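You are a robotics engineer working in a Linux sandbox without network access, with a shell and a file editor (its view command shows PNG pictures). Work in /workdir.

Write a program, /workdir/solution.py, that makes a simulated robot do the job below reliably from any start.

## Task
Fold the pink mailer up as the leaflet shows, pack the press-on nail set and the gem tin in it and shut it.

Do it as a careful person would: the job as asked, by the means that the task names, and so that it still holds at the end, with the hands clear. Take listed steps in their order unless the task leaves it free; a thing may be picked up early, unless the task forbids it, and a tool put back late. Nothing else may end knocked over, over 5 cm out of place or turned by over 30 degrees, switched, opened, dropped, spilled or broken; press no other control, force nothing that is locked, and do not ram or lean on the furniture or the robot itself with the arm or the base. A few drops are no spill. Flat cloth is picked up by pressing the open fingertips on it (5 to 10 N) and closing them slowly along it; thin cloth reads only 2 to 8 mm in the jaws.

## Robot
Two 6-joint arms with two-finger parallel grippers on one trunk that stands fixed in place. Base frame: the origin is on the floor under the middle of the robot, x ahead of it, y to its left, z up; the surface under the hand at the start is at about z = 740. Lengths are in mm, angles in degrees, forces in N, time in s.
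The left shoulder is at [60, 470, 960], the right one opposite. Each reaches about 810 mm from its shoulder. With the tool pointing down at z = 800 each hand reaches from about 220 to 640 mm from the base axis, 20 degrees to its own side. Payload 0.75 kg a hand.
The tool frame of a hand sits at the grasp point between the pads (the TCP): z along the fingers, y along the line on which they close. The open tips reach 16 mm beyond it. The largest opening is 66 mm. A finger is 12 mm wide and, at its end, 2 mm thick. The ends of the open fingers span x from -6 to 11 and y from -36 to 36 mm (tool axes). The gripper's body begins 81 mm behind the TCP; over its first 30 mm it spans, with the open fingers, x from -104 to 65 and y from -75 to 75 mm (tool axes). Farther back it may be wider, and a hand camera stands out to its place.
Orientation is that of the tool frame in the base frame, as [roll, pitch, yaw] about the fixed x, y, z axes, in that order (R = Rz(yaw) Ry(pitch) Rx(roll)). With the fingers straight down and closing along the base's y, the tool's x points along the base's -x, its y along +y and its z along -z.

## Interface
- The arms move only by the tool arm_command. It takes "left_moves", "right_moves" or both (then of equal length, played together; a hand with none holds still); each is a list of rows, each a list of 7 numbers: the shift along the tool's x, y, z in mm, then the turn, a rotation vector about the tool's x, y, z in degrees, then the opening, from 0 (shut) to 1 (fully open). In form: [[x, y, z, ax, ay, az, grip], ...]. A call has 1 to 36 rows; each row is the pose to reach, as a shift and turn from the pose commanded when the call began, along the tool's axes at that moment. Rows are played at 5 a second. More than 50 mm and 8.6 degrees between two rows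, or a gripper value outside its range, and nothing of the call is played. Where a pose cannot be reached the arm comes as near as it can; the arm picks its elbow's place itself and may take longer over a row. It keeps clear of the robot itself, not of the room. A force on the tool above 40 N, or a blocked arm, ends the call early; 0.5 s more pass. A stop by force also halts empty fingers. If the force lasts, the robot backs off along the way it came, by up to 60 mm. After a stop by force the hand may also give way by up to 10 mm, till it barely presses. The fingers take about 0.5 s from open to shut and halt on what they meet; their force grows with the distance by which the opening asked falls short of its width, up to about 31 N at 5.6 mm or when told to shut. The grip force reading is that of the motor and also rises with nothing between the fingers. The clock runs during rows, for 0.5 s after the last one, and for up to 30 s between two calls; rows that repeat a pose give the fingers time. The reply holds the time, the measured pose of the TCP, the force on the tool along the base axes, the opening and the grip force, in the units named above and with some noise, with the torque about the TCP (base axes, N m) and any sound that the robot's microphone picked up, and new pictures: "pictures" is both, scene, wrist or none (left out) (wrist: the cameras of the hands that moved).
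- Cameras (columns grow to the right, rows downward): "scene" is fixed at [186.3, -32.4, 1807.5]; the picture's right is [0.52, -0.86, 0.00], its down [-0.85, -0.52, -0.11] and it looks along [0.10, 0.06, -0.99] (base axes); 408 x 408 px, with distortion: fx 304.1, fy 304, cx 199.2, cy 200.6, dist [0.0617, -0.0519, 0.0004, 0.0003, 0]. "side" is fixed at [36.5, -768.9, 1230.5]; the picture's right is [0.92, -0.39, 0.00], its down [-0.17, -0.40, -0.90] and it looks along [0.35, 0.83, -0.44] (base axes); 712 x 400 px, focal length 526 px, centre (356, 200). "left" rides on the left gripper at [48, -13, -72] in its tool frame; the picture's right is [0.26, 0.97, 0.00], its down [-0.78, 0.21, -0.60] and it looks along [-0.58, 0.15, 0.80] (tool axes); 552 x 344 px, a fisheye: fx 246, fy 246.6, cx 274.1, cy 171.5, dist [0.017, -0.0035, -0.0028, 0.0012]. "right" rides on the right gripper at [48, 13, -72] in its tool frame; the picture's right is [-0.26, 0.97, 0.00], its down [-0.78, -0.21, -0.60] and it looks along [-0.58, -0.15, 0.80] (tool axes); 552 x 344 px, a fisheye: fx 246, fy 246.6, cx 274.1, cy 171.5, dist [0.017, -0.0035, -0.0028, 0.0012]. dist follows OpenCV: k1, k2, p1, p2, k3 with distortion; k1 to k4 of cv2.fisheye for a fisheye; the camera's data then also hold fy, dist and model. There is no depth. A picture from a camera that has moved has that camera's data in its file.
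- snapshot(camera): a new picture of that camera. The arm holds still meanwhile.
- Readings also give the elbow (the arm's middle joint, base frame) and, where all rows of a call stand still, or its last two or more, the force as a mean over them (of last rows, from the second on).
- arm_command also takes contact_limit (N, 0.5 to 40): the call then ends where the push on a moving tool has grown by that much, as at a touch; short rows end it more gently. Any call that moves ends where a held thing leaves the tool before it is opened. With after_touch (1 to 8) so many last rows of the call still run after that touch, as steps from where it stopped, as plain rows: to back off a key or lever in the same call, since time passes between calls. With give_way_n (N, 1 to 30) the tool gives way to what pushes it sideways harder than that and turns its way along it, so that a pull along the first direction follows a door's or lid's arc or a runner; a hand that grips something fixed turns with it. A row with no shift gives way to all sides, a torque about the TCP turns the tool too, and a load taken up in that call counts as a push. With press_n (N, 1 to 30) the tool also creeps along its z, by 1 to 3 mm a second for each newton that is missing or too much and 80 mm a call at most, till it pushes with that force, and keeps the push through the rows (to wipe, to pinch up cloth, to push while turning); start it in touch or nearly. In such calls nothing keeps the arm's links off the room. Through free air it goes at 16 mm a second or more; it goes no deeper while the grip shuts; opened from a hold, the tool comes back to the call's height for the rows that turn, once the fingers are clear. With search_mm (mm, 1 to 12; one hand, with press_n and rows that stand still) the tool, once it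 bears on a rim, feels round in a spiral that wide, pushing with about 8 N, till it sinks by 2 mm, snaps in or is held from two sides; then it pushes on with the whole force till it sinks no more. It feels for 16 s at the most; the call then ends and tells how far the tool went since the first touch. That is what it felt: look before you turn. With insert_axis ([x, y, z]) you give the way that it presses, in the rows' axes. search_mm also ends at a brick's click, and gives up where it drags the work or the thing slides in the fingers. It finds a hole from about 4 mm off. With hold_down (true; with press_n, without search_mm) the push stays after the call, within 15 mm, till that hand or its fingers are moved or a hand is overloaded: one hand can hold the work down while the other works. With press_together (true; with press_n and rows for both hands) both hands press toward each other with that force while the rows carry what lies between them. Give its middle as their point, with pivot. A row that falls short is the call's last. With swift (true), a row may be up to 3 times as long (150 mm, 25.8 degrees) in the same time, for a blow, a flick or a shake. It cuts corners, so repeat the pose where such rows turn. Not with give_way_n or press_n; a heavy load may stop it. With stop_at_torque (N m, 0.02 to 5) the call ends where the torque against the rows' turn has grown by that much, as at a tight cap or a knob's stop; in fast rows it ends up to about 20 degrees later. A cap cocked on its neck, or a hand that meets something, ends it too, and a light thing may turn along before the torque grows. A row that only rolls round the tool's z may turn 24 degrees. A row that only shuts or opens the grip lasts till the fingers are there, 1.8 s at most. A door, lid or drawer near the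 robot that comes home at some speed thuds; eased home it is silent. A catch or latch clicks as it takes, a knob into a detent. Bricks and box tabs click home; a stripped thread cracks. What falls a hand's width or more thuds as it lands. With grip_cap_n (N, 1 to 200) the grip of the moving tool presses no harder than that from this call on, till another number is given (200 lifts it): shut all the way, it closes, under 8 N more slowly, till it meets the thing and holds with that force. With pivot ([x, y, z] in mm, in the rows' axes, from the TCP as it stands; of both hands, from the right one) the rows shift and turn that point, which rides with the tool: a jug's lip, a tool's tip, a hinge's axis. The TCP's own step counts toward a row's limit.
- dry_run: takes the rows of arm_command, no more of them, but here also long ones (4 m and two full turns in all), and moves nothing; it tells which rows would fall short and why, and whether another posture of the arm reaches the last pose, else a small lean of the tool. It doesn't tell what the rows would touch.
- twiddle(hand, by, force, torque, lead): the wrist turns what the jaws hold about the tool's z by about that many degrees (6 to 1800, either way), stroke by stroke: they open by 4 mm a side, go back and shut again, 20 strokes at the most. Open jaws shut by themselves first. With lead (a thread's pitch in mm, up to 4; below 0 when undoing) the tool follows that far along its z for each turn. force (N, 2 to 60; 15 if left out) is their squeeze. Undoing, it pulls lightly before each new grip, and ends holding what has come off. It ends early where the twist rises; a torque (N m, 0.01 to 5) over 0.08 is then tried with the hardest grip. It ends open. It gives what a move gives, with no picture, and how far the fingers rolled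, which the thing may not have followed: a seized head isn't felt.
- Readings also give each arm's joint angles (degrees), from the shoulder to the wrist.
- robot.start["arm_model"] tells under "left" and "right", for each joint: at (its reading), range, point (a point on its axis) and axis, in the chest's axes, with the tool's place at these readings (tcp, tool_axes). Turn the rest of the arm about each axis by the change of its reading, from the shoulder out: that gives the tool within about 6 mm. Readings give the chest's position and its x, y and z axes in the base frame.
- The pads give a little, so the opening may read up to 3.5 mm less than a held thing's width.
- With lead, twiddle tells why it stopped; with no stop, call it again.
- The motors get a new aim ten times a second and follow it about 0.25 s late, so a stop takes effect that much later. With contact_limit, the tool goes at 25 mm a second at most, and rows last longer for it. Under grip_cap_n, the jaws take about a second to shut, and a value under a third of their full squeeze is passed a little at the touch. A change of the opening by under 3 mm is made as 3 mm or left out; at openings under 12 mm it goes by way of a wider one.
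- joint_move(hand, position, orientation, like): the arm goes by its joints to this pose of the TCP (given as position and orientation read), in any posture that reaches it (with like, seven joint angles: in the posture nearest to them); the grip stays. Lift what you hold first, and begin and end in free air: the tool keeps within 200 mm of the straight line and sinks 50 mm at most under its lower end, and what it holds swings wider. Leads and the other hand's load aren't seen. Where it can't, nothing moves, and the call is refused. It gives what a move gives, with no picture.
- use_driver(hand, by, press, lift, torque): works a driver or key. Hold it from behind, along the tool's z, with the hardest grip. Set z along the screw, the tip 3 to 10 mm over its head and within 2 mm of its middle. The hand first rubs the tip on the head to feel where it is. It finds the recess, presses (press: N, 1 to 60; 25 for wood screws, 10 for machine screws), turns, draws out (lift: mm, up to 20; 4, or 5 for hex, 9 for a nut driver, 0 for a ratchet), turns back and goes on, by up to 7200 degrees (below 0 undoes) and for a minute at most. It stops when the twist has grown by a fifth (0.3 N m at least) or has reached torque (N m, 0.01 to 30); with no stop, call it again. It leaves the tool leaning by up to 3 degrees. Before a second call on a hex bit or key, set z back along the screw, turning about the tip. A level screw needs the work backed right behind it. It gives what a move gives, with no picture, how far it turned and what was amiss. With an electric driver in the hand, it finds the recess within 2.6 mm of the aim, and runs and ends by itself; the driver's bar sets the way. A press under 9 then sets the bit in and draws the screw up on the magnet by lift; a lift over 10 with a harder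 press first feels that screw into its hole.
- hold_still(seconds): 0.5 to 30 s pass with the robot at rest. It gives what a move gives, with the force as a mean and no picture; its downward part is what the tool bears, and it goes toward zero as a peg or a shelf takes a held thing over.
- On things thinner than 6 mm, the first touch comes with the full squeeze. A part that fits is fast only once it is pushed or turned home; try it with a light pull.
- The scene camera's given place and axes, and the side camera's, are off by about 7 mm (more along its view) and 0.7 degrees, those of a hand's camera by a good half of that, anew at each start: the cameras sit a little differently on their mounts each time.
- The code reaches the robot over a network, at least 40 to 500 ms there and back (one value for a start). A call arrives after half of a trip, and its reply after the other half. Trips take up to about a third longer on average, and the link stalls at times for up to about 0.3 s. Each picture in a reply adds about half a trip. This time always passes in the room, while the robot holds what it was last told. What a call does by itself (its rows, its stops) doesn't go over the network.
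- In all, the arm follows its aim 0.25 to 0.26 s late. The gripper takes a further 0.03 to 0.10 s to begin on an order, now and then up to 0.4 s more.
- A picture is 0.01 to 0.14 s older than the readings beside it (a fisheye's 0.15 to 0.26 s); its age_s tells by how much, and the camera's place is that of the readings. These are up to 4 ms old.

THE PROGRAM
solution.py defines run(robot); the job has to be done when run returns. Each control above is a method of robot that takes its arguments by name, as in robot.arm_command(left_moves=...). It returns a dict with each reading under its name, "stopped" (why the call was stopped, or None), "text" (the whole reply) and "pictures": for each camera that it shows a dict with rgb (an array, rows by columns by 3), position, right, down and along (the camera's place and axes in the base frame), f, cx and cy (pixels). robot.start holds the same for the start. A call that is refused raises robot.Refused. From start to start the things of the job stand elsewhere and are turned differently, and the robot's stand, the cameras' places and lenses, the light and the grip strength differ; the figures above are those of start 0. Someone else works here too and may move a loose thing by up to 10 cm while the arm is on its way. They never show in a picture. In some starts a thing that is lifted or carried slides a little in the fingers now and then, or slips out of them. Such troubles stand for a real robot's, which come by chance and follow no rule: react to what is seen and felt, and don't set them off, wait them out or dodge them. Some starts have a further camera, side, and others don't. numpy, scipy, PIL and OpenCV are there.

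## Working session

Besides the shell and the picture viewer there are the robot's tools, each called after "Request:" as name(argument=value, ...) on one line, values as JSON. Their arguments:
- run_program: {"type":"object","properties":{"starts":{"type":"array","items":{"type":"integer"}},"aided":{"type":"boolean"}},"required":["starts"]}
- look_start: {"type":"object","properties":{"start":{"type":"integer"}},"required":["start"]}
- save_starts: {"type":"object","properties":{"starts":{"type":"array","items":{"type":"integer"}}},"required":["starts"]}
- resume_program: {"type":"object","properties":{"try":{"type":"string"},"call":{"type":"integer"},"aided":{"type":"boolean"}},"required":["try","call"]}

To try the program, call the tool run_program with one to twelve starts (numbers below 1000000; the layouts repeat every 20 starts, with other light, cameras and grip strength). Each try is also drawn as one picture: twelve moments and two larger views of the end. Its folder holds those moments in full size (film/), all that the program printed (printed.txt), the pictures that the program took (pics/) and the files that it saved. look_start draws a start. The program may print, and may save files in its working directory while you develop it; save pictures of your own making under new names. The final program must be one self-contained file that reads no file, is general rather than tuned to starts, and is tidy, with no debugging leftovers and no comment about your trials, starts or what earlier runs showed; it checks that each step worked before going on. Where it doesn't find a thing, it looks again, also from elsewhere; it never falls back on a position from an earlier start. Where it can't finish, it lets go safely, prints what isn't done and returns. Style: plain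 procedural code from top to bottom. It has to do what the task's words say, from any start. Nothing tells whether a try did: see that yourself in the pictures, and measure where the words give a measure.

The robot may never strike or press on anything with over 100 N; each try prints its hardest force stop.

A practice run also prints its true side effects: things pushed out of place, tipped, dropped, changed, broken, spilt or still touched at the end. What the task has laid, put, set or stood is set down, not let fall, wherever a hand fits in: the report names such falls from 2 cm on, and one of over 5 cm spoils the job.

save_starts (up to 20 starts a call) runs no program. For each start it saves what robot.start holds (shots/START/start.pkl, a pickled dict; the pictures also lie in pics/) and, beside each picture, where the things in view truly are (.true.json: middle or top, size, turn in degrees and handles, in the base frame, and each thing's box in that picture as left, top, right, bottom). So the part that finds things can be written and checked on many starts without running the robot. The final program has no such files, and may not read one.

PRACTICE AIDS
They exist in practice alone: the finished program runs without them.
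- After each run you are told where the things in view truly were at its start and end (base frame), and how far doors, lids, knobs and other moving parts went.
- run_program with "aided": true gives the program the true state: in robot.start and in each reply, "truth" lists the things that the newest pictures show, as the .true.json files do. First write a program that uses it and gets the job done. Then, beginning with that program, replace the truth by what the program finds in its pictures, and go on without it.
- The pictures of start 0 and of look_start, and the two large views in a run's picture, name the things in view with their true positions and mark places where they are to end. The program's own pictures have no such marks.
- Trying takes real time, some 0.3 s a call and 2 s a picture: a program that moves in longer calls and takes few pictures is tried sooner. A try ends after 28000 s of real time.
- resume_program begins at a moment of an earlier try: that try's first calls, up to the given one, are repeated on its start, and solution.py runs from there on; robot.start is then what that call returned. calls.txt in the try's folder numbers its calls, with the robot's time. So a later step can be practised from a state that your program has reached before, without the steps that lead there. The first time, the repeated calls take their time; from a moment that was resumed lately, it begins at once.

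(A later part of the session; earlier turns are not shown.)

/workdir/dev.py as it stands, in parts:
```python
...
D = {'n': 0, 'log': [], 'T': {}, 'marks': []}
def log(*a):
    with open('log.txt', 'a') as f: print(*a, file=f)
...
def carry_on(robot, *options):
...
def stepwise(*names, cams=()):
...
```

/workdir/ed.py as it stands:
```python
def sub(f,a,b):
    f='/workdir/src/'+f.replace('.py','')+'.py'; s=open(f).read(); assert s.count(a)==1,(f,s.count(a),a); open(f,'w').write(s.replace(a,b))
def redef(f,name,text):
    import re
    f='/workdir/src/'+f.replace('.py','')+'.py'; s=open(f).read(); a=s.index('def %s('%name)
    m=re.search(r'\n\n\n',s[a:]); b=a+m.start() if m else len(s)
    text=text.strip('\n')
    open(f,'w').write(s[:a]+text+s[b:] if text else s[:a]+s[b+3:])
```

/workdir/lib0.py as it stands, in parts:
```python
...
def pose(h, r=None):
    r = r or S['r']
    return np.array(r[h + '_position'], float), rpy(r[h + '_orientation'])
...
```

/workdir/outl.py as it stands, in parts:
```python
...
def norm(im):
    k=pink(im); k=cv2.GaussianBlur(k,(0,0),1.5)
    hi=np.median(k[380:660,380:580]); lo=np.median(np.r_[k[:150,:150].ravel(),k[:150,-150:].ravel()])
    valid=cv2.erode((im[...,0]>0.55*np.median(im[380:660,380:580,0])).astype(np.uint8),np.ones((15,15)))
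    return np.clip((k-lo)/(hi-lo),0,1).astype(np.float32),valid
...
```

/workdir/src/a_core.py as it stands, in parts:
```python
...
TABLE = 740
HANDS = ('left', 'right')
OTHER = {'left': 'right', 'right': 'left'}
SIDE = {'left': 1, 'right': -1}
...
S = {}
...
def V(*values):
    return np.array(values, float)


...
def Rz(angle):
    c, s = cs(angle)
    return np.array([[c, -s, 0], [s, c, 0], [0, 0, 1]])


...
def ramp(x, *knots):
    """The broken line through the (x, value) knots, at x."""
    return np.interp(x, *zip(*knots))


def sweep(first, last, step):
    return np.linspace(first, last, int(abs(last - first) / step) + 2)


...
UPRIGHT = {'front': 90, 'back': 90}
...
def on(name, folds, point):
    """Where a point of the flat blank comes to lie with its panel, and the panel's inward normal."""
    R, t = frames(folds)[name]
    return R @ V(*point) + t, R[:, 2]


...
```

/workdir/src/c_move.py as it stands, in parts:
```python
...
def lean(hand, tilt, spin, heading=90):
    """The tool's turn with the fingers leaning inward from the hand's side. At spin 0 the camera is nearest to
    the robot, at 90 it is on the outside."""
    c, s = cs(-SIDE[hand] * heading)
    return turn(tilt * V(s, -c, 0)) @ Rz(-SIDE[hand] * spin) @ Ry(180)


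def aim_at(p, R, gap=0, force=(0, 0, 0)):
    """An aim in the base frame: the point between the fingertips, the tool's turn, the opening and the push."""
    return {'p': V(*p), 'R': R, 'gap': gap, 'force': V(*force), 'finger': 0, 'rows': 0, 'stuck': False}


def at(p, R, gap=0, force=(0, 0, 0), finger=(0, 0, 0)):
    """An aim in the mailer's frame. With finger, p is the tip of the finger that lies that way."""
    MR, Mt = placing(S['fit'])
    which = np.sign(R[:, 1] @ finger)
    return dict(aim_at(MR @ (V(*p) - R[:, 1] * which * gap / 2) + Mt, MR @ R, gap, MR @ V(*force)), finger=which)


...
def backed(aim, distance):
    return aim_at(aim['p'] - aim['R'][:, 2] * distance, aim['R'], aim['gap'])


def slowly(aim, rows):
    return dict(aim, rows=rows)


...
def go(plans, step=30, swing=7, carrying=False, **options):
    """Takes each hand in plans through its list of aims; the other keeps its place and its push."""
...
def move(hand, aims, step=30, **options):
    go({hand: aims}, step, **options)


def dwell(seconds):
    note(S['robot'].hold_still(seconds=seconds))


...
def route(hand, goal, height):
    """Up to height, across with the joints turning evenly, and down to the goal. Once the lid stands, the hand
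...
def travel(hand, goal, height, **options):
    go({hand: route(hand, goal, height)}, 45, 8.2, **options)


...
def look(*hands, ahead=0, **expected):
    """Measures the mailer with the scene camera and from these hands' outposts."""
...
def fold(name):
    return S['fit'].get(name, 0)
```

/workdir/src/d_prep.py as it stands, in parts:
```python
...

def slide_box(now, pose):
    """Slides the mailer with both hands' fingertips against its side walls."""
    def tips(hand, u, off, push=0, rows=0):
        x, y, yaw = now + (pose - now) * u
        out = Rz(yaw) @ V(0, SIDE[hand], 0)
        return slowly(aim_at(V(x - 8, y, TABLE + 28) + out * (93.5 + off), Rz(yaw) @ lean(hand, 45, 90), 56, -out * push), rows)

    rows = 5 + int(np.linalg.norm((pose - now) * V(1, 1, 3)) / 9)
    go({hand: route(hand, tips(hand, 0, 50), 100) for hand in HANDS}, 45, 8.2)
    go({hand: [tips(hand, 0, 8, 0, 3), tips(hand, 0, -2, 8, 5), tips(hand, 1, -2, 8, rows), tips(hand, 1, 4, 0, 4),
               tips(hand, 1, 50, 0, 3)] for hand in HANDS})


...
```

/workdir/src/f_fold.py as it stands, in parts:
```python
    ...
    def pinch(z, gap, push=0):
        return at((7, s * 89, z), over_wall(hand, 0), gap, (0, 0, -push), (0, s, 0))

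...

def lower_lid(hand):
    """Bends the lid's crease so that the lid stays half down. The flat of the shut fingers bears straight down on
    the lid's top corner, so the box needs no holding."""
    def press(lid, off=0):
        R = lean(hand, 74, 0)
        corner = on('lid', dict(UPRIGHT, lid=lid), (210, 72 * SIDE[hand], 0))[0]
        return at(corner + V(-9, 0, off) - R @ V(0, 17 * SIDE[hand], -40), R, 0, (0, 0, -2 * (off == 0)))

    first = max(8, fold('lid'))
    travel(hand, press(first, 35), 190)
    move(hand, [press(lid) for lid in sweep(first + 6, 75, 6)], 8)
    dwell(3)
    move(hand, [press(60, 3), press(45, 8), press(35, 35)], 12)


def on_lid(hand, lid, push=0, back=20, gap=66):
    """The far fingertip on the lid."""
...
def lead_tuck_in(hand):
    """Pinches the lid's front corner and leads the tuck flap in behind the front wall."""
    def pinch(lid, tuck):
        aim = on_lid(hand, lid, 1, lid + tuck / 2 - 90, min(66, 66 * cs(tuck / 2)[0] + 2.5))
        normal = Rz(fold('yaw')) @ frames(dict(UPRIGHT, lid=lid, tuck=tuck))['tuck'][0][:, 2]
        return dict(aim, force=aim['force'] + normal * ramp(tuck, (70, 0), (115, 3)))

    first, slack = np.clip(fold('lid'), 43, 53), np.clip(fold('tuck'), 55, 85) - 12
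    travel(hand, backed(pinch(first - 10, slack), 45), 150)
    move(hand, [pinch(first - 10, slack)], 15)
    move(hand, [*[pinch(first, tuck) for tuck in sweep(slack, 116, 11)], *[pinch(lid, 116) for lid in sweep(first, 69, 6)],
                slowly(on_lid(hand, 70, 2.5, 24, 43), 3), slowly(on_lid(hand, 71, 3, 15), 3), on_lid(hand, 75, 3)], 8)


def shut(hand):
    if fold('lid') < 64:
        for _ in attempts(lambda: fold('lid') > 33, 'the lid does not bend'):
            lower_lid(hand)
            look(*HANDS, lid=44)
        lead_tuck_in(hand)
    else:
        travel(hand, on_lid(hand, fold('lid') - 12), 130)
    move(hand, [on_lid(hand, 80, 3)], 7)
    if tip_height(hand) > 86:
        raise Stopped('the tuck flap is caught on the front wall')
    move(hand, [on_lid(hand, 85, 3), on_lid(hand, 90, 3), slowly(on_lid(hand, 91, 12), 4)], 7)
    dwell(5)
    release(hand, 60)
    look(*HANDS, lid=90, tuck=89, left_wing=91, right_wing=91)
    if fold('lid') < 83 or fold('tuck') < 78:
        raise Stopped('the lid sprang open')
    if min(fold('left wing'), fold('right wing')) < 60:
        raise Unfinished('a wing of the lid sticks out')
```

```bash
cd /workdir; ./lw 101 | sed 's/ lwt=94//'
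```

```text
resume 098_start17 523
523 ## shut right t=1323
526 sb L(-6 104 25) e(2 2 -3) F(-7 6 3) R(-7 -99 31) e(1 3 3) F(-7 -5 4) | f=90 b=90 t=65 lwi=90 rwi=91 | (415 -1 741) -1.0 
528 sb L(-7 95 23) e(1 3 -5) F(-8 14 5) R(-6 -91 30) e(2 0 2) F(-9 -15 4) | f=90 b=90 t=65 lwi=90 rwi=91 | (415 1 742) -1.0 
530 sb L(-34 95 24) e(2 4 -4) F(9 2 -7) R(-31 -91 30) e(4 1 2) F(9 -3 -7) | f=90 b=90 t=65 lwi=90 rwi=91 | (415 1 742) -1.0 
532 sb L(-35 100 24) e(2 3 -4) F(4 -5 -7) R(-34 -95 29) e(1 3 1) F(5 5 -7) | f=90 b=90 t=65 lwi=90 rwi=91 | (415 1 741) -1.0 
534 sb L(-35 144 26) e(2 1 -2) F(7 -4 -7) R(-33 -139 31) e(1 5 3) F(6 5 -7) | f=90 b=90 t=65 lwi=90 rwi=91 | (415 1 741) -1.0 
538 see slr (418 2 -1)e(2.5 1.2 0.3) lwt=90/94 d0.01
541 sb L(-8 103 24) e(-0 2 -4) F(-7 6 5) R(-6 -98 31) e(2 4 3) F(-7 -5 4) | f=90 b=90 t=65 lwi=90 rwi=91 | (415 1 741) -1.0 
543 sb L(-7 95 24) e(1 4 -4) F(-9 14 6) R(-5 -91 31) e(3 0 3) F(-7 -14 4) | f=90 b=90 t=65 lwi=90 rwi=91 | (415 2 742) -1.0 
545 sb L(-33 93 24) e(3 4 -4) F(9 3 -7) R(-31 -93 30) e(4 2 2) F(9 -2 -7) | f=90 b=90 t=65 lwi=90 rwi=91 | (415 1 742) -1.0 
547 sb L(-35 97 24) e(2 2 -4) F(6 -5 -7) R(-33 -98 30) e(1 2 2) F(5 4 -8) | f=90 b=90 t=65 lwi=90 rwi=91 | (415 1 741) -1.0 
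549 sb L(-35 143 26) e(3 2 -2) F(7 -4 -6) R(-32 -143 31) e(1 4 3) F(6 5 -7) | f=90 b=90 t=65 lwi=90 rwi=91 | (415 1 741) -1.0 
553 see slr (418 2 -1)e(2.8 1.1 0.2) lwt=90/94 d0.01
555 w R(30 -26 203) e(-0 2 4) F(-9 -6 2) | f=90 b=90 t=65 lwi=90 rwi=91 | (415 1 741) -1.0 
557 w R(23 -27 166) e(3 2 4) F(0 -1 6) | f=90 b=90 t=90 lwi=90 rwi=91 | (415 1 741) -1.0 
559 w R(16 -27 166) e(5 2 6) F(7 4 1) | f=90 b=90 l=4 t=86 lwi=90 rwi=91 | (415 1 741) -1.0 
561 w R(8 -27 165) e(6 1 8) F(7 3 2) | f=90 b=91 l=8 t=84 lwi=90 rwi=91 | (415 1 741) -1.0 
563 w R(-0 -27 163) e(6 2 11) F(6 2 3) | f=90 b=91 l=12 t=84 lwi=90 rwi=91 | (415 1 741) -1.0 
565 w R(-7 -27 160) e(8 2 13) F(5 0 5) | f=90 b=91 l=16 t=84 lwi=90 rwi=91 | (415 1 741) -1.0 
567 w R(-16 -27 156) e(6 2 15) F(2 -0 7) | f=90 b=91 l=21 t=87 lwi=90 rwi=91 | (416 2 741) -1.0 
569 w R(-30 -24 147) e(-0 5 13) F(-1 -2 8) | f=90 b=91 l=31 t=87 lwi=90 rwi=91 | (418 4 741) -1.0 
571 w R(-35 -26 131) e(0 3 4) F(1 1 5) | f=90 b=91 l=42 t=84 lwi=90 rwi=91 | (428 4 741) 1.0 
573 w R(-42 -26 123) e(-0 3 3) F(2 -0 6) | f=90 b=91 l=47 t=84 lwi=90 rwi=91 | (428 4 741) 1.0 
575 w R(-45 -28 113) e(1 1 2) F(2 -0 6) | f=90 b=91 l=47 t=84 lwi=90 rwi=91 | (432 7 741) 3.0 
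577 w R(-48 -28 104) e(1 1 1) F(2 0 5) | f=90 b=91 l=52 t=85 lwi=90 rwi=91 | (432 7 741) 3.0 
579 w R(-52 -28 94) e(1 1 1) F(2 -0 5) | f=90 b=91 l=54 t=85 lwi=90 rwi=91 | (434 8 741) 3.0 
582 w R(-40 -27 119) e(2 2 -1) F(-1 0 -6) | f=90 b=91 l=28 t=65 lwi=90 rwi=91 | (435 9 741) 3.0 
584 w R(-25 -27 146) e(1 2 0) F(-1 -0 -6) | f=90 b=90 l=23 t=63 lwi=90 rwi=91 | (439 9 741) 5.0 
586 w R(-13 -27 184) e(-0 2 1) F(-1 0 -6) | f=90 b=90 l=23 t=58 lwi=90 rwi=91 | (440 8 741) 6.0 
590 see slr (442 10 6)e(2.0 2.0 0.1) f=86/90 l=22/23 t=65/58 lwt=90/94 d0.01
592 w R(6 -25 193) e(-0 4 -0) F(-10 -4 2) | f=90 b=90 l=23 t=58 lwi=90 rwi=91 | (440 8 741) 6.0 
594 w R(-0 -27 154) e(3 2 0) F(1 0 4) | f=90 b=90 l=28 t=64 lwi=90 rwi=91 | (441 9 741) 6.0 
596 w R(-10 -27 144) e(2 2 -5) F(10 3 -2) | f=90 b=90 l=35 t=66 lwi=90 rwi=91 | (441 9 741) 6.0 
598 w R(-17 -28 139) e(3 1 -4) F(10 4 -5) | f=90 b=91 l=39 t=66 lwi=90 rwi=91 | (440 8 741) 6.0 
600 w R(-25 -28 134) e(3 0 -2) F(11 3 -4) | f=90 b=91 l=43 t=66 lwi=90 rwi=91 | (440 8 742) 6.0 
602 w R(-30 -29 130) e(5 0 1) F(7 2 -1) | f=90 b=91 l=47 t=66 lwi=90 rwi=91 | (440 8 742) 6.0 
604 w R(-35 -29 123) e(6 0 3) F(3 1 5) | f=90 b=91 l=52 t=66 lwi=90 rwi=91 | (440 8 741) 6.0 
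606 w R(-42 -28 112) e(4 1 0) F(1 -1 6) | f=90 b=91 l=60 t=66 lwi=90 rwi=91 | (440 8 741) 6.0 
608 w R(-46 -28 103) e(4 1 1) F(2 -0 4) | f=90 b=91 l=65 t=65 lwi=90 rwi=91 | (440 8 741) 6.0 
610 w R(-50 -28 95) e(3 1 1) F(2 0 5) | f=90 b=91 l=71 t=65 lwi=90 rwi=91 | (440 8 741) 6.0 
613 w R(-42 -27 120) e(1 2 0) F(-1 0 -6) | f=90 b=91 l=54 t=65 lwi=90 rwi=91 | (438 7 741) 4.0 
615 w R(-24 -27 144) e(2 2 -2) F(-1 1 -6) | f=90 b=91 l=41 t=65 lwi=90 rwi=91 | (438 7 741) 4.0 
617 w R(-11 -28 181) e(2 1 -2) F(-1 1 -6) | f=90 b=91 l=41 t=65 lwi=90 rwi=91 | (438 7 741) 4.0 
621 see slr (439 9 5)e(1.1 2.1 0.6) l=42/41 lwt=90/94 rwi=85/91 d0.01
622 SHORT right hand  row 11 (row 11: the arm is stretched; short by 10.0 mm and 0.0 degrees)
624 w R(-22 -33 159) e(-33 -14 -9) F(4 3 -1) | f=90 b=91 l=41 t=65 lwi=90 rwi=91 | (438 7 741) 4.0 
626 w R(-28 -14 134) e(-19 -14 0) F(-1 -2 3) | f=90 b=91 l=43 t=65 lwi=90 rwi=91 | (438 8 741) 4.0 
628 w R(-25 -0 120) e(-4 -0 -2) F(17 11 -0) | f=90 b=91 l=55 t=65 lwi=90 rwi=91 | (435 7 741) 3.0 
630 w R(-24 -1 113) e(-4 -1 -6) F(16 12 -0) | f=90 b=91 l=44 t=65 lwi=90 rwi=91 | (434 7 741) 3.0 
632 w R(-23 -1 110) e(-4 -1 -6) F(18 13 -1) | f=90 b=91 l=47 t=67 lwi=90 rwi=91 | (437 7 741) 4.0 
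634 w R(-21 -2 106) e(-3 -2 -7) F(9 9 -2) | f=90 b=91 l=50 t=69 lwi=90 rwi=91 | (443 8 741) 5.0 
636 w R(-17 -3 104) e(-2 -3 -7) F(15 13 -2) | f=90 b=91 l=53 t=70 lwi=90 rwi=91 | (449 9 741) 7.0 
638 w R(-12 -5 102) e(1 -5 -6) F(13 13 -2) | f=90 b=91 l=55 t=72 lwi=90 rwi=91 | (456 10 741) 9.0 
640 w R(-7 -7 102) e(4 -7 -5) F(12 11 -2) | f=90 b=91 l=56 t=72 lwi=90 rwi=91 | (464 11 741) 11.0 
642 w R(-7 -7 102) e(4 -7 -5) F(8 8 -2) | f=90 b=91 l=56 t=72 lwi=90 rwi=91 | (464 11 741) 11.0 
644 w R(-9 -6 97) e(5 -6 -4) F(10 11 -1) | f=90 b=91 l=59 t=72 lwi=90 rwi=91 | (465 11 741) 11.0 
646 w R(-12 -6 92) e(6 -6 -3) F(10 11 -2) | f=90 b=91 l=62 t=72 lwi=90 rwi=91 | (465 11 741) 11.0 
648 w R(-14 -7 87) e(7 -7 -2) F(10 10 -2) | f=90 b=91 l=65 t=72 lwi=90 rwi=91 | (466 11 741) 11.0 
650 w R(-16 -7 81) e(7 -7 -1) F(8 11 -3) | f=90 b=91 l=68 t=72 lwi=90 rwi=91 | (466 11 741) 12.0 
652 w R(-17 -6 78) e(7 -6 3) F(5 5 0) | f=90 b=91 l=70 t=73 lwi=90 rwi=91 | (467 12 741) 11.0 
654 w R(-29 -5 73) e(1 -5 -3) F(-7 -9 3) | f=90 b=91 l=75 t=65 lwi=90 rwi=91 | (462 12 741) 11.0 
656 w R(-44 -3 72) e(-1 -3 -4) F(-8 -9 2) | f=90 b=91 l=75 t=65 lwi=90 rwi=91 | (455 11 741) 8.0 
658 w R(-44 -4 62) e(-1 -4 -6) F(9 10 -2) | f=90 b=91 l=79 t=65 lwi=90 rwi=91 | (453 10 741) 8.0 
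671 see slr (438 -1 4)e(1.9 1.5 -0.2) f=87/91 l=54/53 t=51/53 lwt=90/94 lwi=124/90 rwi=120/91 d0.02
677 see slr (438 -1 4)e(1.9 1.6 -0.2) f=87/91 lwt=90/94 lwi=124/90 rwi=120/91 d0.02
680 sb L(-7 105 24) e(1 3 -4) F(-8 6 3) R(-6 -99 31) e(2 2 3) F(-8 -4 3) | f=91 b=91 l=53 t=53 lwi=90 rwi=91 | (436 -3 741) 4.0 
682 sb L(-8 96 24) e(0 4 -4) F(-9 15 4) R(-5 -90 29) e(3 1 1) F(-9 -13 4) | f=91 b=91 l=53 t=53 lwi=90 rwi=91 | (435 -1 742) 3.0 
684 sb L(-48 99 25) e(2 3 -3) F(9 1 -6) R(-58 -86 29) e(4 -0 1) F(10 -3 -7) | f=91 b=91 l=52 t=53 lwi=90 rwi=91 | (434 0 741) 2.0 
686 sb L(-47 104 25) e(2 2 -3) F(6 -5 -8) R(-61 -90 28) e(1 2 0) F(7 5 -5) | f=91 b=91 l=52 t=53 lwi=90 rwi=91 | (434 0 741) 1.0 
688 sb L(-45 150 25) e(1 1 -3) F(7 -6 -6) R(-63 -137 29) e(3 1 1) F(6 4 -7) | f=91 b=91 l=52 t=53 lwi=90 rwi=91 | (434 0 741) 1.0 
692 see slr (435 1 2)e(1.0 1.5 0.6) f=85/91 t=50/53 lwt=90/94 lwi=124/90 rwi=120/91 d0.02
695 sb L(-7 105 24) e(1 3 -4) F(-7 6 4) R(-5 -101 29) e(3 0 1) F(-9 -4 3) | f=91 b=91 l=52 t=53 lwi=90 rwi=91 | (434 0 741) 1.0 
697 sb L(-8 96 24) e(0 4 -4) F(-9 14 4) R(-6 -90 29) e(2 1 1) F(-9 -13 4) | f=91 b=91 l=52 t=53 lwi=90 rwi=91 | (433 2 741) 1.0 
699 sb L(-48 95 25) e(3 3 -3) F(10 1 -7) R(-52 -91 28) e(3 1 -0) F(8 -2 -7) | f=90 b=91 l=52 t=53 lwi=90 rwi=91 | (432 0 741) 0.0 
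701 sb L(-50 100 24) e(1 3 -4) F(6 -5 -8) R(-53 -96 28) e(3 1 0) F(7 5 -6) | f=90 b=91 l=52 t=53 lwi=90 rwi=91 | (432 1 741) 0.0 
703 sb L(-47 145 26) e(2 2 -2) F(6 -5 -7) R(-54 -140 28) e(3 3 0) F(6 4 -7) | f=90 b=91 l=52 t=53 lwi=90 rwi=91 | (432 1 741) 0.0 
707 see slr (433 2 0)e(1.4 1.0 0.3) t=50/53 lwt=90/94 lwi=124/90 rwi=120/91 d0.01
710 sb L(-7 105 25) e(1 3 -3) F(-8 5 4) R(-5 -100 31) e(3 2 3) F(-8 -5 3) | f=90 b=91 l=52 t=53 lwi=90 rwi=91 | (432 1 741) 0.0 
712 sb L(-9 95 24) e(-1 3 -4) F(-9 13 4) R(-6 -92 30) e(2 -0 2) F(-9 -13 3) | f=90 b=91 l=52 t=53 lwi=90 rwi=91 | (432 2 741) 0.0 
714 sb L(-48 93 23) e(3 4 -5) F(9 2 -7) R(-49 -92 29) e(3 1 1) F(8 -3 -6) | f=90 b=91 l=52 t=53 lwi=90 rwi=91 | (432 1 741) 0.0 
716 sb L(-49 98 23) e(2 2 -5) F(7 -6 -6) R(-51 -98 28) e(1 1 -0) F(7 6 -6) | f=90 b=91 l=52 t=53 lwi=90 rwi=91 | (432 0 741) 0.0 
718 sb L(-49 144 26) e(1 2 -2) F(7 -4 -6) R(-51 -143 28) e(1 2 0) F(8 4 -6) | f=90 b=91 l=52 t=53 lwi=90 rwi=91 | (432 0 741) 0.0 
722 see slr (433 2 -0)e(1.0 2.0 -0.2) t=50/53 lwt=90/94 lwi=124/90 rwi=120/91 d0.01
725 sb L(-8 104 25) e(0 3 -3) F(-7 6 4) R(-5 -101 31) e(3 1 3) F(-7 -4 3) | f=90 b=91 l=52 t=53 lwi=90 rwi=91 | (432 0 741) 0.0 
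727 sb L(-8 95 24) e(-0 4 -4) F(-10 14 4) R(-7 -91 28) e(1 0 0) F(-8 -15 4) | f=90 b=91 l=52 t=53 lwi=90 rwi=91 | (432 2 741) -1.0 
729 sb L(-49 93 24) e(3 4 -4) F(9 2 -7) R(-48 -93 28) e(3 1 0) F(9 -2 -6) | f=90 b=91 l=52 t=53 lwi=90 rwi=91 | (432 0 741) -1.0 
731 sb L(-50 99 23) e(2 3 -5) F(6 -6 -6) R(-51 -98 29) e(-0 1 1) F(4 3 -6) | f=90 b=91 l=52 t=53 lwi=90 rwi=91 | (432 0 741) 0.0 
733 sb L(-50 142 25) e(2 1 -3) F(6 -5 -7) R(-48 -144 30) e(2 1 2) F(8 4 -7) | f=90 b=91 l=52 t=53 lwi=90 rwi=91 | (432 0 741) 0.0 
737 see slr (433 2 -0)e(0.6 1.6 -0.3) lwt=90/94 lwi=124/90 rwi=120/91 d0.01
740 sb L(-7 104 26) e(1 3 -2) F(-9 5 4) R(-6 -99 30) e(2 2 2) F(-7 -5 4) | f=90 b=91 l=52 t=53 lwi=90 rwi=91 | (432 0 741) 0.0 
742 sb L(-8 96 24) e(0 4 -4) F(-8 14 4) R(-6 -90 29) e(2 2 1) F(-9 -14 3) | f=90 b=91 l=52 t=53 lwi=90 rwi=91 | (432 3 741) -1.0 
744 sb L(-48 93 23) e(3 4 -5) F(10 2 -7) R(-47 -92 28) e(3 1 -0) F(8 -2 -7) | f=90 b=91 l=52 t=53 lwi=90 rwi=91 | (431 0 741) -1.0 
746 sb L(-51 98 24) e(1 3 -4) F(7 -5 -8) R(-49 -97 28) e(1 2 0) F(7 5 -6) | f=90 b=91 l=52 t=53 lwi=90 rwi=91 | (431 0 741) -1.0 
748 sb L(-50 145 26) e(1 3 -2) F(7 -4 -6) R(-48 -144 29) e(2 1 1) F(7 4 -6) | f=90 b=91 l=52 t=53 lwi=90 rwi=91 | (431 0 741) -1.0 
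752 see slr (432 2 -0)e(1.5 1.7 0.5) t=50/53 lwt=90/94 lwi=124/90 rwi=120/91 d0.01
754 w R(-4 -19 162) e(-0 0 1) F(-16 -13 -2) | f=90 b=91 l=52 t=53 lwi=90 rwi=91 | (431 0 741) -1.0 
756 w R(-20 2 122) e(1 2 -2) F(1 1 4) | f=90 b=91 l=52 t=53 lwi=90 rwi=91 | (431 0 741) -1.0 
758 w R(-30 -0 105) e(1 -0 -6) F(14 13 -2) | f=90 b=91 l=55 t=53 lwi=90 rwi=91 | (431 0 741) -1.0 
760 w R(-31 -0 102) e(-0 -0 -6) F(14 14 -2) | f=90 b=91 l=55 t=55 lwi=90 rwi=91 | (430 0 741) -1.0 
762 w R(-30 0 99) e(-1 0 -6) F(11 10 -3) | f=90 b=91 l=57 t=61 lwi=90 rwi=91 | (430 0 741) -1.0 
764 w R(-28 0 96) e(0 0 -6) F(11 14 -2) | f=90 b=91 l=59 t=62 lwi=90 rwi=91 | (436 0 741) 1.0 
766 w R(-24 -1 93) e(1 -1 -7) F(12 14 -1) | f=90 b=91 l=61 t=64 lwi=90 rwi=91 | (442 0 741) 3.0 
768 w R(-20 -3 91) e(3 -3 -7) F(10 12 -2) | f=90 b=91 l=63 t=65 lwi=90 rwi=91 | (448 0 741) 4.0 
770 w R(-16 -4 91) e(5 -4 -6) F(10 12 -2) | f=90 b=91 l=64 t=66 lwi=90 rwi=91 | (454 0 741) 5.0 
772 w R(-9 -5 90) e(9 -5 -5) F(8 12 -3) | f=90 b=91 l=65 t=67 lwi=90 rwi=91 | (463 1 741) 7.0 
774 w R(-9 -5 90) e(9 -5 -5) F(9 12 -2) | f=90 b=91 l=65 t=67 lwi=90 rwi=91 | (463 1 741) 7.0 
776 w R(-11 -7 85) e(10 -7 -4) F(9 12 -3) | f=90 b=91 l=67 t=66 lwi=90 rwi=91 | (465 1 741) 8.0 
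778 w R(-12 -6 81) e(11 -6 -1) F(7 9 -3) | f=90 b=91 l=70 t=66 lwi=90 rwi=91 | (466 1 741) 8.0 
780 w R(-14 -4 81) e(10 -4 6) F(1 2 4) | f=90 b=91 l=70 t=66 lwi=90 rwi=91 | (467 2 741) 8.0 
782 w R(-28 -3 73) e(1 -3 -3) F(-6 -9 2) | f=90 b=91 l=76 t=65 lwi=90 rwi=91 | (463 1 741) 6.0 
784 w R(-42 -3 71) e(0 -3 -4) F(-7 -11 2) | f=90 b=91 l=76 t=65 lwi=90 rwi=91 | (457 0 742) 5.0 
786 w R(-41 -3 61) e(2 -3 -7) F(7 8 -1) | f=90 b=91 l=81 t=65 lwi=90 rwi=91 | (456 0 741) 5.0 
794 see slr (439 -10 7)e(1.5 1.6 -0.2) f=88/91 l=55/53 t=50/52 lwt=90/94 lwi=124/90 rwi=124/91 d0.01
800 see slr (440 -10 7)e(1.8 1.7 -0.3) f=87/91 lwt=90/94 lwi=124/90 rwi=124/91 d0.02
803 sb L(-6 105 23) e(2 3 -5) F(-6 6 4) R(-6 -99 30) e(1 2 2) F(-7 -4 4) | f=91 b=91 l=53 t=52 lwi=90 rwi=91 | (438 -12 741) 7.0 
805 sb L(-8 97 22) e(-0 4 -6) F(-9 16 5) R(-5 -89 30) e(3 1 2) F(-10 -12 4) | f=91 b=91 l=53 t=52 lwi=90 rwi=91 | (437 -9 741) 6.0 
807 sb L(-45 111 24) e(1 3 -4) F(9 1 -8) R(-62 -74 29) e(5 -1 1) F(9 -3 -7) | f=91 b=91 l=53 t=52 lwi=90 rwi=91 | (431 0 741) 1.0 
809 sb L(-44 116 24) e(0 2 -4) F(6 -6 -8) R(-65 -78 28) e(2 1 0) F(7 4 -6) | f=91 b=91 l=53 t=52 lwi=90 rwi=91 | (431 0 741) 1.0 
811 sb L(-38 162 26) e(1 3 -2) F(6 -5 -7) R(-71 -123 30) e(2 2 2) F(7 3 -6) | f=91 b=91 l=53 t=52 lwi=90 rwi=91 | (431 0 741) 1.0 
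815 see slr (432 1 1)e(1.0 1.4 -0.1) f=87/91 lwt=90/94 lwi=124/90 rwi=124/91 d0.01
818 sb L(-6 103 24) e(2 1 -4) F(-8 6 4) R(-5 -99 30) e(3 3 2) F(-7 -5 3) | f=91 b=91 l=53 t=52 lwi=90 rwi=91 | (431 0 741) 1.0 
820 sb L(-8 96 24) e(-0 5 -4) F(-6 15 6) R(-5 -90 30) e(3 1 2) F(-7 -13 5) | f=90 b=91 l=52 t=52 lwi=90 rwi=91 | (431 3 741) 0.0 
822 sb L(-46 94 24) e(2 4 -4) F(6 3 -7) R(-47 -91 29) e(4 1 1) F(9 -2 -6) | f=90 b=91 l=52 t=52 lwi=90 rwi=91 | (430 1 741) 0.0 
824 sb L(-48 100 24) e(1 3 -4) F(7 -4 -7) R(-49 -96 29) e(2 2 1) F(6 5 -7) | f=90 b=91 l=52 t=52 lwi=90 rwi=91 | (430 1 741) 0.0 
826 sb L(-46 144 25) e(2 1 -3) F(8 -4 -7) R(-49 -142 30) e(3 3 2) F(6 3 -6) | f=90 b=91 l=52 t=52 lwi=90 rwi=91 | (430 1 741) 0.0 
830 see slr (431 2 0)e(1.3 1.4 0.2) t=49/52 lwt=90/94 lwi=124/90 rwi=124/91 d0.01
833 sb L(-7 104 24) e(1 2 -4) F(-7 5 4) R(-5 -99 30) e(3 2 2) F(-8 -4 3) | f=90 b=91 l=52 t=52 lwi=90 rwi=91 | (430 1 741) 0.0 
835 sb L(-8 95 22) e(0 4 -6) F(-7 14 5) R(-6 -91 29) e(2 1 1) F(-9 -14 4) | f=90 b=91 l=52 t=52 lwi=90 rwi=91 | (430 3 741) 0.0 
837 sb L(-47 93 24) e(2 3 -4) F(10 2 -8) R(-47 -93 29) e(3 0 1) F(9 -3 -7) | f=90 b=91 l=52 t=52 lwi=90 rwi=91 | (429 0 741) -1.0 
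839 sb L(-47 100 24) e(2 4 -4) F(6 -4 -8) R(-48 -98 29) e(2 2 1) F(6 6 -6) | f=90 b=91 l=52 t=52 lwi=90 rwi=91 | (429 0 741) -1.0 
841 sb L(-48 145 24) e(0 3 -4) F(6 -4 -6) R(-48 -144 29) e(2 2 1) F(7 5 -6) | f=90 b=91 l=52 t=52 lwi=90 rwi=91 | (429 0 741) -1.0 
845 see slr (431 2 -0)e(1.6 2.2 0.6) t=49/52 lwt=90/94 lwi=124/90 rwi=124/91 d0.01
848 sb L(-7 106 26) e(1 4 -2) F(-8 5 4) R(-3 -100 30) e(5 2 2) F(-6 -5 3) | f=90 b=91 l=52 t=52 lwi=90 rwi=91 | (429 0 741) -1.0 
850 sb L(-8 96 24) e(0 4 -4) F(-7 14 5) R(-6 -90 29) e(2 1 1) F(-8 -13 4) | f=90 b=91 l=52 t=52 lwi=90 rwi=91 | (429 3 741) -1.0 
852 sb L(-47 93 23) e(3 4 -5) F(10 3 -6) R(-44 -93 29) e(4 1 1) F(9 -2 -6) | f=90 b=91 l=52 t=52 lwi=90 rwi=91 | (429 1 741) 0.0 
854 sb L(-50 98 24) e(-0 3 -4) F(8 -5 -6) R(-45 -99 28) e(2 1 0) F(6 5 -7) | f=90 b=91 l=52 t=52 lwi=90 rwi=91 | (429 1 741) 0.0 
856 sb L(-49 144 25) e(1 3 -3) F(7 -4 -7) R(-45 -143 29) e(3 3 1) F(7 4 -6) | f=90 b=91 l=52 t=52 lwi=90 rwi=91 | (429 1 741) 0.0 
860 see slr (430 2 -0)e(1.5 1.2 -0.1) t=49/52 lwt=90/94 lwi=124/90 rwi=124/91 d0.01
862 w R(-4 -15 162) e(-0 4 1) F(-16 -14 -1) | f=90 b=91 l=52 t=52 lwi=90 rwi=91 | (429 1 741) 0.0 
864 w R(-20 1 121) e(1 1 -3) F(-4 -4 2) | f=90 b=91 l=52 t=52 lwi=90 rwi=91 | (429 1 741) 0.0 
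866 w R(-29 1 104) e(2 1 -6) F(13 14 -2) | f=90 b=91 l=55 t=52 lwi=90 rwi=91 | (429 1 741) 0.0 
868 w R(-29 0 101) e(1 0 -7) F(13 13 -2) | f=90 b=91 l=55 t=55 lwi=90 rwi=91 | (428 1 741) 0.0 
870 w R(-30 1 98) e(-1 1 -7) F(9 10 -2) | f=90 b=91 l=57 t=61 lwi=90 rwi=91 | (428 1 741) 0.0 
872 w R(-28 0 95) e(0 0 -7) F(11 14 -2) | f=90 b=91 l=59 t=62 lwi=90 rwi=91 | (434 0 741) 1.0 
874 w R(-24 -1 93) e(2 -1 -7) F(11 12 -2) | f=90 b=91 l=61 t=64 lwi=90 rwi=91 | (440 0 741) 2.0 
876 w R(-21 -2 91) e(3 -2 -7) F(9 12 -3) | f=90 b=91 l=63 t=65 lwi=90 rwi=91 | (446 0 741) 3.0 
878 w R(-15 -3 90) e(6 -3 -7) F(9 12 -2) | f=90 b=91 l=65 t=66 lwi=90 rwi=91 | (454 0 741) 3.0 
880 w R(-9 -5 90) e(9 -5 -5) F(9 12 -2) | f=90 b=91 l=65 t=66 lwi=90 rwi=91 | (461 0 741) 4.0 
882 w R(-10 -6 90) e(8 -6 -5) F(3 3 -3) | f=90 b=91 l=65 t=66 lwi=90 rwi=91 | (462 0 741) 5.0 
884 w R(-11 -6 85) e(9 -6 -4) F(8 11 -2) | f=90 b=91 l=68 t=66 lwi=90 rwi=91 | (463 0 742) 5.0 
886 w R(-12 -6 79) e(10 -6 -3) F(7 10 -4) | f=90 b=91 l=71 t=66 lwi=90 rwi=91 | (464 0 741) 5.0 
888 w R(-13 -4 79) e(11 -4 4) F(3 3 4) | f=90 b=91 l=71 t=67 lwi=90 rwi=91 | (465 0 741) 5.0 
890 w R(-28 -3 73) e(1 -3 -4) F(-7 -10 2) | f=90 b=91 l=76 t=65 lwi=90 rwi=91 | (460 0 741) 3.0 
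892 w R(-42 -2 72) e(1 -2 -4) F(-7 -11 2) | f=90 b=91 l=76 t=65 lwi=90 rwi=91 | (453 -1 741) 1.0 
894 w R(-42 -3 60) e(1 -3 -8) F(8 11 -2) | f=90 b=91 l=81 t=65 lwi=90 rwi=91 | (452 -1 741) 1.0 
902 see slr (440 -9 1)e(2.1 1.5 0.6) f=87/91 l=55/54 t=50/52 lwt=90/94 lwi=124/90 rwi=124/91 d0.02
908 see slr (440 -8 1)e(2.0 1.6 0.6) f=87/91 lwt=90/94 lwi=124/90 rwi=124/91 d0.02
911 sb L(-8 105 24) e(-0 3 -4) F(-8 6 4) R(-5 -97 31) e(3 4 3) F(-7 -4 4) | f=91 b=91 l=54 t=52 lwi=90 rwi=91 | (438 -10 741) 0.0 
913 sb L(-8 96 24) e(-0 4 -4) F(-9 14 4) R(-6 -90 29) e(2 1 1) F(-8 -14 3) | f=91 b=91 l=53 t=52 lwi=90 rwi=91 | (438 -7 741) 0.0 
915 sb L(-56 103 24) e(1 3 -4) F(9 1 -6) R(-55 -82 29) e(4 0 1) F(9 -3 -7) | f=91 b=91 l=53 t=52 lwi=90 rwi=91 | (438 0 741) 0.0 
917 sb L(-55 110 24) e(2 3 -4) F(6 -6 -7) R(-56 -86 29) e(3 2 1) F(5 5 -7) | f=91 b=91 l=53 t=52 lwi=90 rwi=91 | (438 0 741) 0.0 
919 sb L(-56 157 26) e(0 4 -2) F(6 -4 -7) R(-57 -133 30) e(2 2 2) F(7 5 -6) | f=91 b=91 l=53 t=52 lwi=90 rwi=91 | (438 0 741) 0.0 
923 see slr (439 2 0)e(1.4 1.8 0.4) f=86/91 lwt=90/94 lwi=124/90 rwi=124/91 d0.01
926 sb L(-7 104 24) e(1 2 -4) F(-7 5 4) R(-6 -99 31) e(2 2 3) F(-7 -5 3) | f=91 b=91 l=53 t=52 lwi=90 rwi=91 | (438 0 741) 0.0 
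928 sb L(-10 95 23) e(-2 4 -5) F(-9 15 6) R(-6 -91 28) e(2 1 0) F(-9 -15 4) | f=91 b=91 l=53 t=52 lwi=90 rwi=91 | (438 2 741) 0.0 
930 sb L(-55 94 24) e(2 4 -4) F(9 2 -7) R(-54 -91 28) e(4 2 0) F(9 -3 -7) | f=91 b=91 l=53 t=52 lwi=90 rwi=91 | (438 1 741) 0.0 
932 sb L(-57 100 23) e(0 4 -5) F(7 -6 -6) R(-56 -97 28) e(2 2 -0) F(7 5 -7) | f=91 b=91 l=53 t=52 lwi=90 rwi=91 | (438 1 741) 0.0 
934 sb L(-56 146 25) e(1 3 -3) F(5 -3 -6) R(-56 -142 30) e(3 3 2) F(6 4 -8) | f=91 b=91 l=53 t=52 lwi=90 rwi=91 | (438 1 741) 0.0 
938 see slr (439 3 0)e(0.8 1.6 0.1) f=87/91 lwt=90/94 lwi=124/90 rwi=124/91 d0.01
941 sb L(-7 105 24) e(1 3 -4) F(-8 5 3) R(-5 -100 29) e(3 1 1) F(-8 -5 3) | f=91 b=91 l=53 t=52 lwi=90 rwi=91 | (438 1 741) 0.0 
943 sb L(-9 96 24) e(-1 4 -4) F(-9 15 4) R(-5 -90 29) e(3 1 1) F(-9 -13 5) | f=90 b=91 l=52 t=52 lwi=90 rwi=91 | (437 3 741) -1.0 
945 sb L(-55 93 23) e(2 4 -5) F(9 2 -6) R(-53 -93 29) e(4 1 1) F(8 -3 -8) | f=90 b=91 l=52 t=52 lwi=90 rwi=91 | (438 1 741) 0.0 
947 sb L(-55 99 23) e(2 4 -5) F(6 -5 -8) R(-54 -97 28) e(3 3 0) F(6 5 -7) | f=90 b=91 l=52 t=52 lwi=90 rwi=91 | (438 1 741) 0.0 
949 sb L(-56 144 24) e(1 3 -4) F(8 -5 -7) R(-56 -144 30) e(1 3 2) F(7 4 -7) | f=90 b=91 l=52 t=52 lwi=90 rwi=91 | (438 1 741) 0.0 
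953 see slr (439 3 0)e(0.7 1.9 0.3) f=86/90 lwt=90/94 lwi=124/90 rwi=124/91 d0.01
956 sb L(-8 105 24) e(0 3 -4) F(-8 5 4) R(-6 -99 32) e(2 2 4) F(-7 -5 4) | f=90 b=91 l=52 t=52 lwi=90 rwi=91 | (438 1 741) 0.0 
958 sb L(-8 96 23) e(-0 4 -5) F(-8 14 4) R(-6 -90 29) e(2 2 1) F(-8 -15 3) | f=90 b=91 l=52 t=52 lwi=90 rwi=91 | (437 4 741) 0.0 
960 sb L(-54 93 24) e(2 5 -4) F(10 2 -7) R(-53 -92 29) e(4 2 1) F(9 -2 -7) | f=90 b=91 l=52 t=52 lwi=90 rwi=91 | (437 1 741) 0.0 
962 sb L(-56 99 24) e(0 4 -4) F(7 -5 -6) R(-55 -98 28) e(2 2 0) F(7 5 -6) | f=90 b=91 l=52 t=52 lwi=90 rwi=91 | (437 1 741) 0.0 
964 sb L(-54 144 25) e(2 3 -3) F(7 -4 -6) R(-55 -143 30) e(3 3 2) F(6 4 -6) | f=90 b=91 l=52 t=52 lwi=90 rwi=91 | (437 1 741) 0.0 
968 see slr (438 3 0)e(1.4 2.0 0.3) f=86/90 t=49/52 lwt=90/94 lwi=124/90 rwi=124/91 d0.01
971 sb L(-9 105 25) e(-1 4 -3) F(-8 5 4) R(-5 -99 31) e(3 2 3) F(-7 -4 3) | f=90 b=91 l=52 t=52 lwi=90 rwi=91 | (437 1 741) 0.0 
973 sb L(-9 96 24) e(-1 4 -4) F(-8 14 4) R(-6 -90 29) e(2 1 1) F(-9 -15 3) | f=90 b=91 l=52 t=52 lwi=90 rwi=91 | (437 4 741) 0.0 
975 sb L(-54 93 24) e(2 4 -4) F(10 2 -6) R(-53 -93 28) e(4 2 0) F(8 -2 -7) | f=90 b=91 l=52 t=52 lwi=90 rwi=91 | (437 1 741) 0.0 
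977 sb L(-55 98 23) e(1 3 -5) F(6 -5 -6) R(-54 -97 28) e(2 3 0) F(6 4 -7) | f=90 b=91 l=52 t=52 lwi=90 rwi=91 | (437 1 741) 0.0 
979 sb L(-54 145 25) e(2 4 -3) F(6 -5 -6) R(-54 -143 29) e(3 3 1) F(7 4 -6) | f=90 b=91 l=52 t=52 lwi=90 rwi=91 | (437 1 741) 0.0 
983 see slr (438 3 0)e(1.2 1.7 0.4) f=86/90 t=49/52 lwt=90/94 lwi=124/90 rwi=124/91 d0.01
986 sb L(-9 106 24) e(-1 4 -4) F(-8 5 4) R(-5 -99 29) e(3 2 1) F(-8 -3 3) | f=90 b=91 l=52 t=52 lwi=90 rwi=91 | (437 1 741) 0.0 
988 sb L(-9 96 23) e(-1 5 -5) F(-10 14 5) R(-5 -90 29) e(3 1 1) F(-10 -13 4) | f=90 b=91 l=52 t=52 lwi=90 rwi=91 | (437 4 741) 0.0 
990 sb L(-53 93 23) e(3 4 -5) F(10 1 -6) R(-52 -92 28) e(5 1 0) F(10 -2 -7) | f=90 b=91 l=52 t=52 lwi=90 rwi=91 | (437 1 741) 0.0 
992 sb L(-55 98 24) e(0 3 -4) F(7 -6 -7) R(-54 -96 28) e(3 4 0) F(6 5 -7) | f=90 b=91 l=52 t=52 lwi=90 rwi=91 | (437 1 741) 0.0 
994 sb L(-54 145 25) e(2 3 -3) F(7 -5 -8) R(-55 -143 28) e(2 3 0) F(6 3 -6) | f=90 b=91 l=52 t=52 lwi=90 rwi=91 | (437 1 741) 0.0 
998 see slr (438 3 0)e(1.2 1.9 0.3) f=87/90 lwt=90/94 lwi=124/90 rwi=124/91 d0.01
PRINT The job is not finished: the mailer cannot be brought within reach.
```

```bash
cd /workdir && python - <<'EOF'
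from ed import *
redef('d_prep','slide_box','''
def against_wall(hand, y, off=0, way=1):
    """Shut fingertips against the back wall, or with way -1 against the front wall."""
    return at((way * (58.5 + off), y * SIDE[hand], 47), lean(hand, 62, 90 - 90 * way, 90 + 20 * way))


def slide_box(now, pose):
    """Slides the mailer sideways between both hands, then pushes it at its back or its front."""
    def tips(hand, u, off, push=0, rows=0):
        x, y, yaw = now + (pose - now) * V(0, u, u)
        out = Rz(yaw) @ V(0, SIDE[hand], 0)
        return slowly(aim_at(V(x - 8, y, TABLE + 28) + out * (93.5 + off), Rz(yaw) @ lean(hand, 45, 90), 56, -out * push), rows)

    if np.any(abs(pose - now)[1:] > (6, 2)):
        rows = 5 + int(np.linalg.norm((pose - now) * V(0, 1, 3)) / 9)
        go({hand: route(hand, tips(hand, 0, 50), 100) for hand in HANDS}, 45, 8.2)
        go({hand: [tips(hand, 0, 8, 0, 3), tips(hand, 0, 0, 5, 5), tips(hand, 1, 0, 5, rows), tips(hand, 1, 4, 0, 4),
                   tips(hand, 1, 50, 0, 3)] for hand in HANDS})
        S['fit'].update(y=pose[1], yaw=pose[2])
    way, distance = np.sign(now[0] - pose[0]), abs(now[0] - pose[0])
    if distance > 5:
        go({hand: route(hand, against_wall(hand, 150, 14, way), 0) for hand in HANDS}, 45, 8.2)
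        go({hand: [slowly(against_wall(hand, y, off, way), rows) for y, off, rows in
                   ((70, 14, 4), (70, -distance, 4 + int(distance / 7)), (70, 10 - distance, 3), (170, 14 - distance, 4))]
            for hand in HANDS})
''')
redef('f_fold','lower_lid','''
def lower_lid(hand):
    """Bends the lid's crease so that the lid stays half down. The flat of the shut fingers bears straight down on
    the lid's top corner, so the box needs no holding."""
    def press(lid, off=0):
        R = lean(hand, 74, 0)
        corner = on('lid', dict(UPRIGHT, lid=lid), (210, 72 * SIDE[hand], 0))[0]
        force = ramp(lid - first, (0, 5), (10, 7), (25, 6), (45, 2)) * (off == 0)
        return at(corner + V(-7, 0, off) - R @ V(0, 17 * SIDE[hand], -40), R, 0, (0, 0, -force))

    first = max(0, fold('lid'))
    travel(hand, press(first, 35), 190)
    move(hand, [press(lid) for lid in sweep(first, 75, 6)], 8)
    dwell(3)
    move(hand, [press(60, 3), press(45, 8), press(35, 35)], 12)
''')
sub('f_fold','''            look(*HANDS, lid=44)
        lead_tuck_in(hand)
''','''            look(*HANDS, lid=44)
        travel(holder, against_wall(holder, 130, 12), 0)
        move(holder, [against_wall(holder, 38, 12), slowly(against_wall(holder, 38), 3)], 25)
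        lead_tuck_in(hand)
        move(holder, [against_wall(holder, 38, 15), against_wall(holder, 150, 15)], 25)
''')
sub('f_fold','''def shut(hand):
''','''def shut(hand):
    holder = OTHER[hand]
''')
sub('f_fold',"backed(pinch(first - 10, slack), 45), 150)","backed(pinch(first - 10, slack), 35), 150)")
EOF
cat > x2.py <<'EOF'
def main(robot):
    stepwise('lower_lid','lead_tuck_in')
    D['until']='fold_tuck right'
    def once(): raise KeyboardInterrupt
    globals()['back_off']=once
    carry_on(robot,('098_start17',523),('098_start16',391),('093_start0',529),('093_start14',475))
real_see=see
def see(tag='',*c):
    D['hands']=['right']; real_see(tag,*c)
EOF
./mk x2.py
cat > lw <<'EOF'
#!/bin/sh
cut -c1-230 runs/$1*/log.txt | sed -E 's/ (lfe|lbe|rfe|rbe|low|row|liw|riw|rwt)=[0-9\/]+//g; s/ (f|b)=(89|90|91) / /g; s/ (f|b)=(89|90|91) / /g; s/ lwt=(90\/)?9[345]//; s/ [lr]wi=(89|90|91|92)( |$)/ /g; s/ [lr]wi=(89|90|91|92) / /g' | tail -n +${2:-1} | head -${3:-60}
EOF
```

```text
(no output)
```

Request:
resume_program(try="098_start17", call=523, aided=true)

```text
start 17: the program ran to its end; ended at 1426 s after 95 calls; force stops 0; side effects: none; picture: runs/102_start17/film.png
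truly, at the start (base frame, mm): pink mailer middle [406.0, 109.0, 741.0], turned -75.0 degrees; press-on nail set middle [319.0, -176.0, 748.0], turned 45.0 degrees; pink mailer inside top [410.0, 110.0, 743.0], turned -75.0 degrees; gem tin middle [337.0, 379.0, 748.0], turned -102.0 degrees; pink mailer right front ear middle [356.0, -15.0, 741.0], turned to -0.0 degrees (shut 90.0, open 0.0); pink mailer right wall top middle [444.0, -37.0, 741.0], turned to -0.0 degrees (shut 90.0, open 0.0); pink mailer right outer wall middle [436.0, -5.0, 741.0], turned to -0.0 degrees (shut 90.0, open 0.0); pink mailer right inner wall middle [452.0, -68.0, 741.0], turned to -0.0 degrees (shut 90.0, open 0.0); pink mailer front wall middle [328.0, 89.0, 741.0], turned to 0.0 degrees (shut 90.0, open 0.0); pink mailer left inner wall middle [360.0, 286.0, 741.0], turned to -0.0 degrees (shut 90.0, open 0.0); pink mailer left wall top middle [368.0, 255.0, 741.0], turned to -0.0 degrees (shut 90.0, open 0.0); pink mailer right back ear middle [510.0, 25.0, 741.0], turned to 0.0 degrees (shut 90.0, open 0.0); pink mailer left back ear middle [456.0, 233.0, 741.0], turned to 0.0 degrees (shut 90.0, open 0.0); pink mailer left outer wall middle [376.0, 223.0, 741.0], turned to -0.0 degrees (shut 90.0, open 0.0); pink mailer left lid wing middle [536.0, 245.0, 741.0], turned to 0.0 degrees (shut 90.0, open 0.0); pink mailer back wall middle [484.0, 130.0, 741.0], turned to -0.0 degrees (shut 90.0, open 0.0)
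truly, at the end (base frame, mm): pink mailer middle [397.0, 0.0, 741.0], turned -82.0 degrees; gem tin middle [391.0, 42.0, 752.0], turned -156.0 degrees; pink mailer left wall top middle [384.0, 84.0, 800.0], turned to 94.0 degrees (shut 90.0, open 0.0); pink mailer right wall top middle [409.0, -85.0, 800.0], turned to 94.1 degrees (shut 90.0, open 0.0); pink mailer left outer wall middle [384.0, 87.0, 771.0], turned to 89.6 degrees (shut 90.0, open 0.0); pink mailer right outer wall middle [409.0, -88.0, 771.0], turned to 89.6 degrees (shut 90.0, open 0.0); purple towel middle [618.0, 614.0, 763.0], its own corners [[540.0, 678.0, 743.0], [612.0, 561.0, 742.0], [729.0, 557.0, 743.0], [584.0, 696.0, 751.0]], 25% lying open; pink mailer left inner wall middle [385.0, 80.0, 771.0], turned to 85.3 degrees (shut 90.0, open 0.0); pink mailer left lid wing middle [387.0, 76.0, 777.0], turned to 89.7 degrees (shut 90.0, open 0.0); pink mailer right inner wall middle [408.0, -81.0, 771.0], turned to 85.2 degrees (shut 90.0, open 0.0); pink mailer left front ear middle [355.0, 80.0, 770.0], turned to 89.7 degrees (shut 90.0, open 0.0); pink mailer right lid wing middle [409.0, -76.0, 777.0], turned to 90.9 degrees (shut 90.0, open 0.0); pink mailer lid middle [397.0, 0.0, 798.0], turned to 91.5 degrees (shut 90.0, open 0.0); pink mailer front wall middle [345.0, -8.0, 771.0], turned to 89.3 degrees (shut 90.0, open 0.0); pink mailer tuck flap middle [348.0, -7.0, 770.0], turned to 88.1 degrees (shut 90.0, open 0.0)
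truly, parts that move: pink mailer right front ear turns from 90 (shut) to 0 (open) degrees: -0 at the start, -0 to 90 on the way, 90 at the end; pink mailer right wall top turns from 90 (shut) to 0 (open) degrees: -0 at the start, -0 to 94.1 on the way, 94.1 at the end; pink mailer right outer wall turns from 90 (shut) to 0 (open) degrees: -0 at the start, -0 to 89.6 on the way, 89.6 at the end; pink mailer right inner wall turns from 90 (shut) to 0 (open) degrees: -0 at the start, -0 to 85.2 on the way, 85.2 at the end; pink mailer front wall turns from 90 (shut) to 0 (open) degrees: 0 at the start, 0 to 90.5 on the way, 89.3 at the end; pink mailer left inner wall turns from 90 (shut) to 0 (open) degrees: -0 at the start, -0 to 85.3 on the way, 85.3 at the end; pink mailer left wall top turns from 90 (shut) to 0 (open) degrees: -0 at the start, -0 to 94 on the way, 94 at the end; pink mailer right back ear turns from 90 (shut) to 0 (open) degrees: 0 at the start, 0 to 0 on the way, 0 at the end
The mailer is folded, packed and shut.
```

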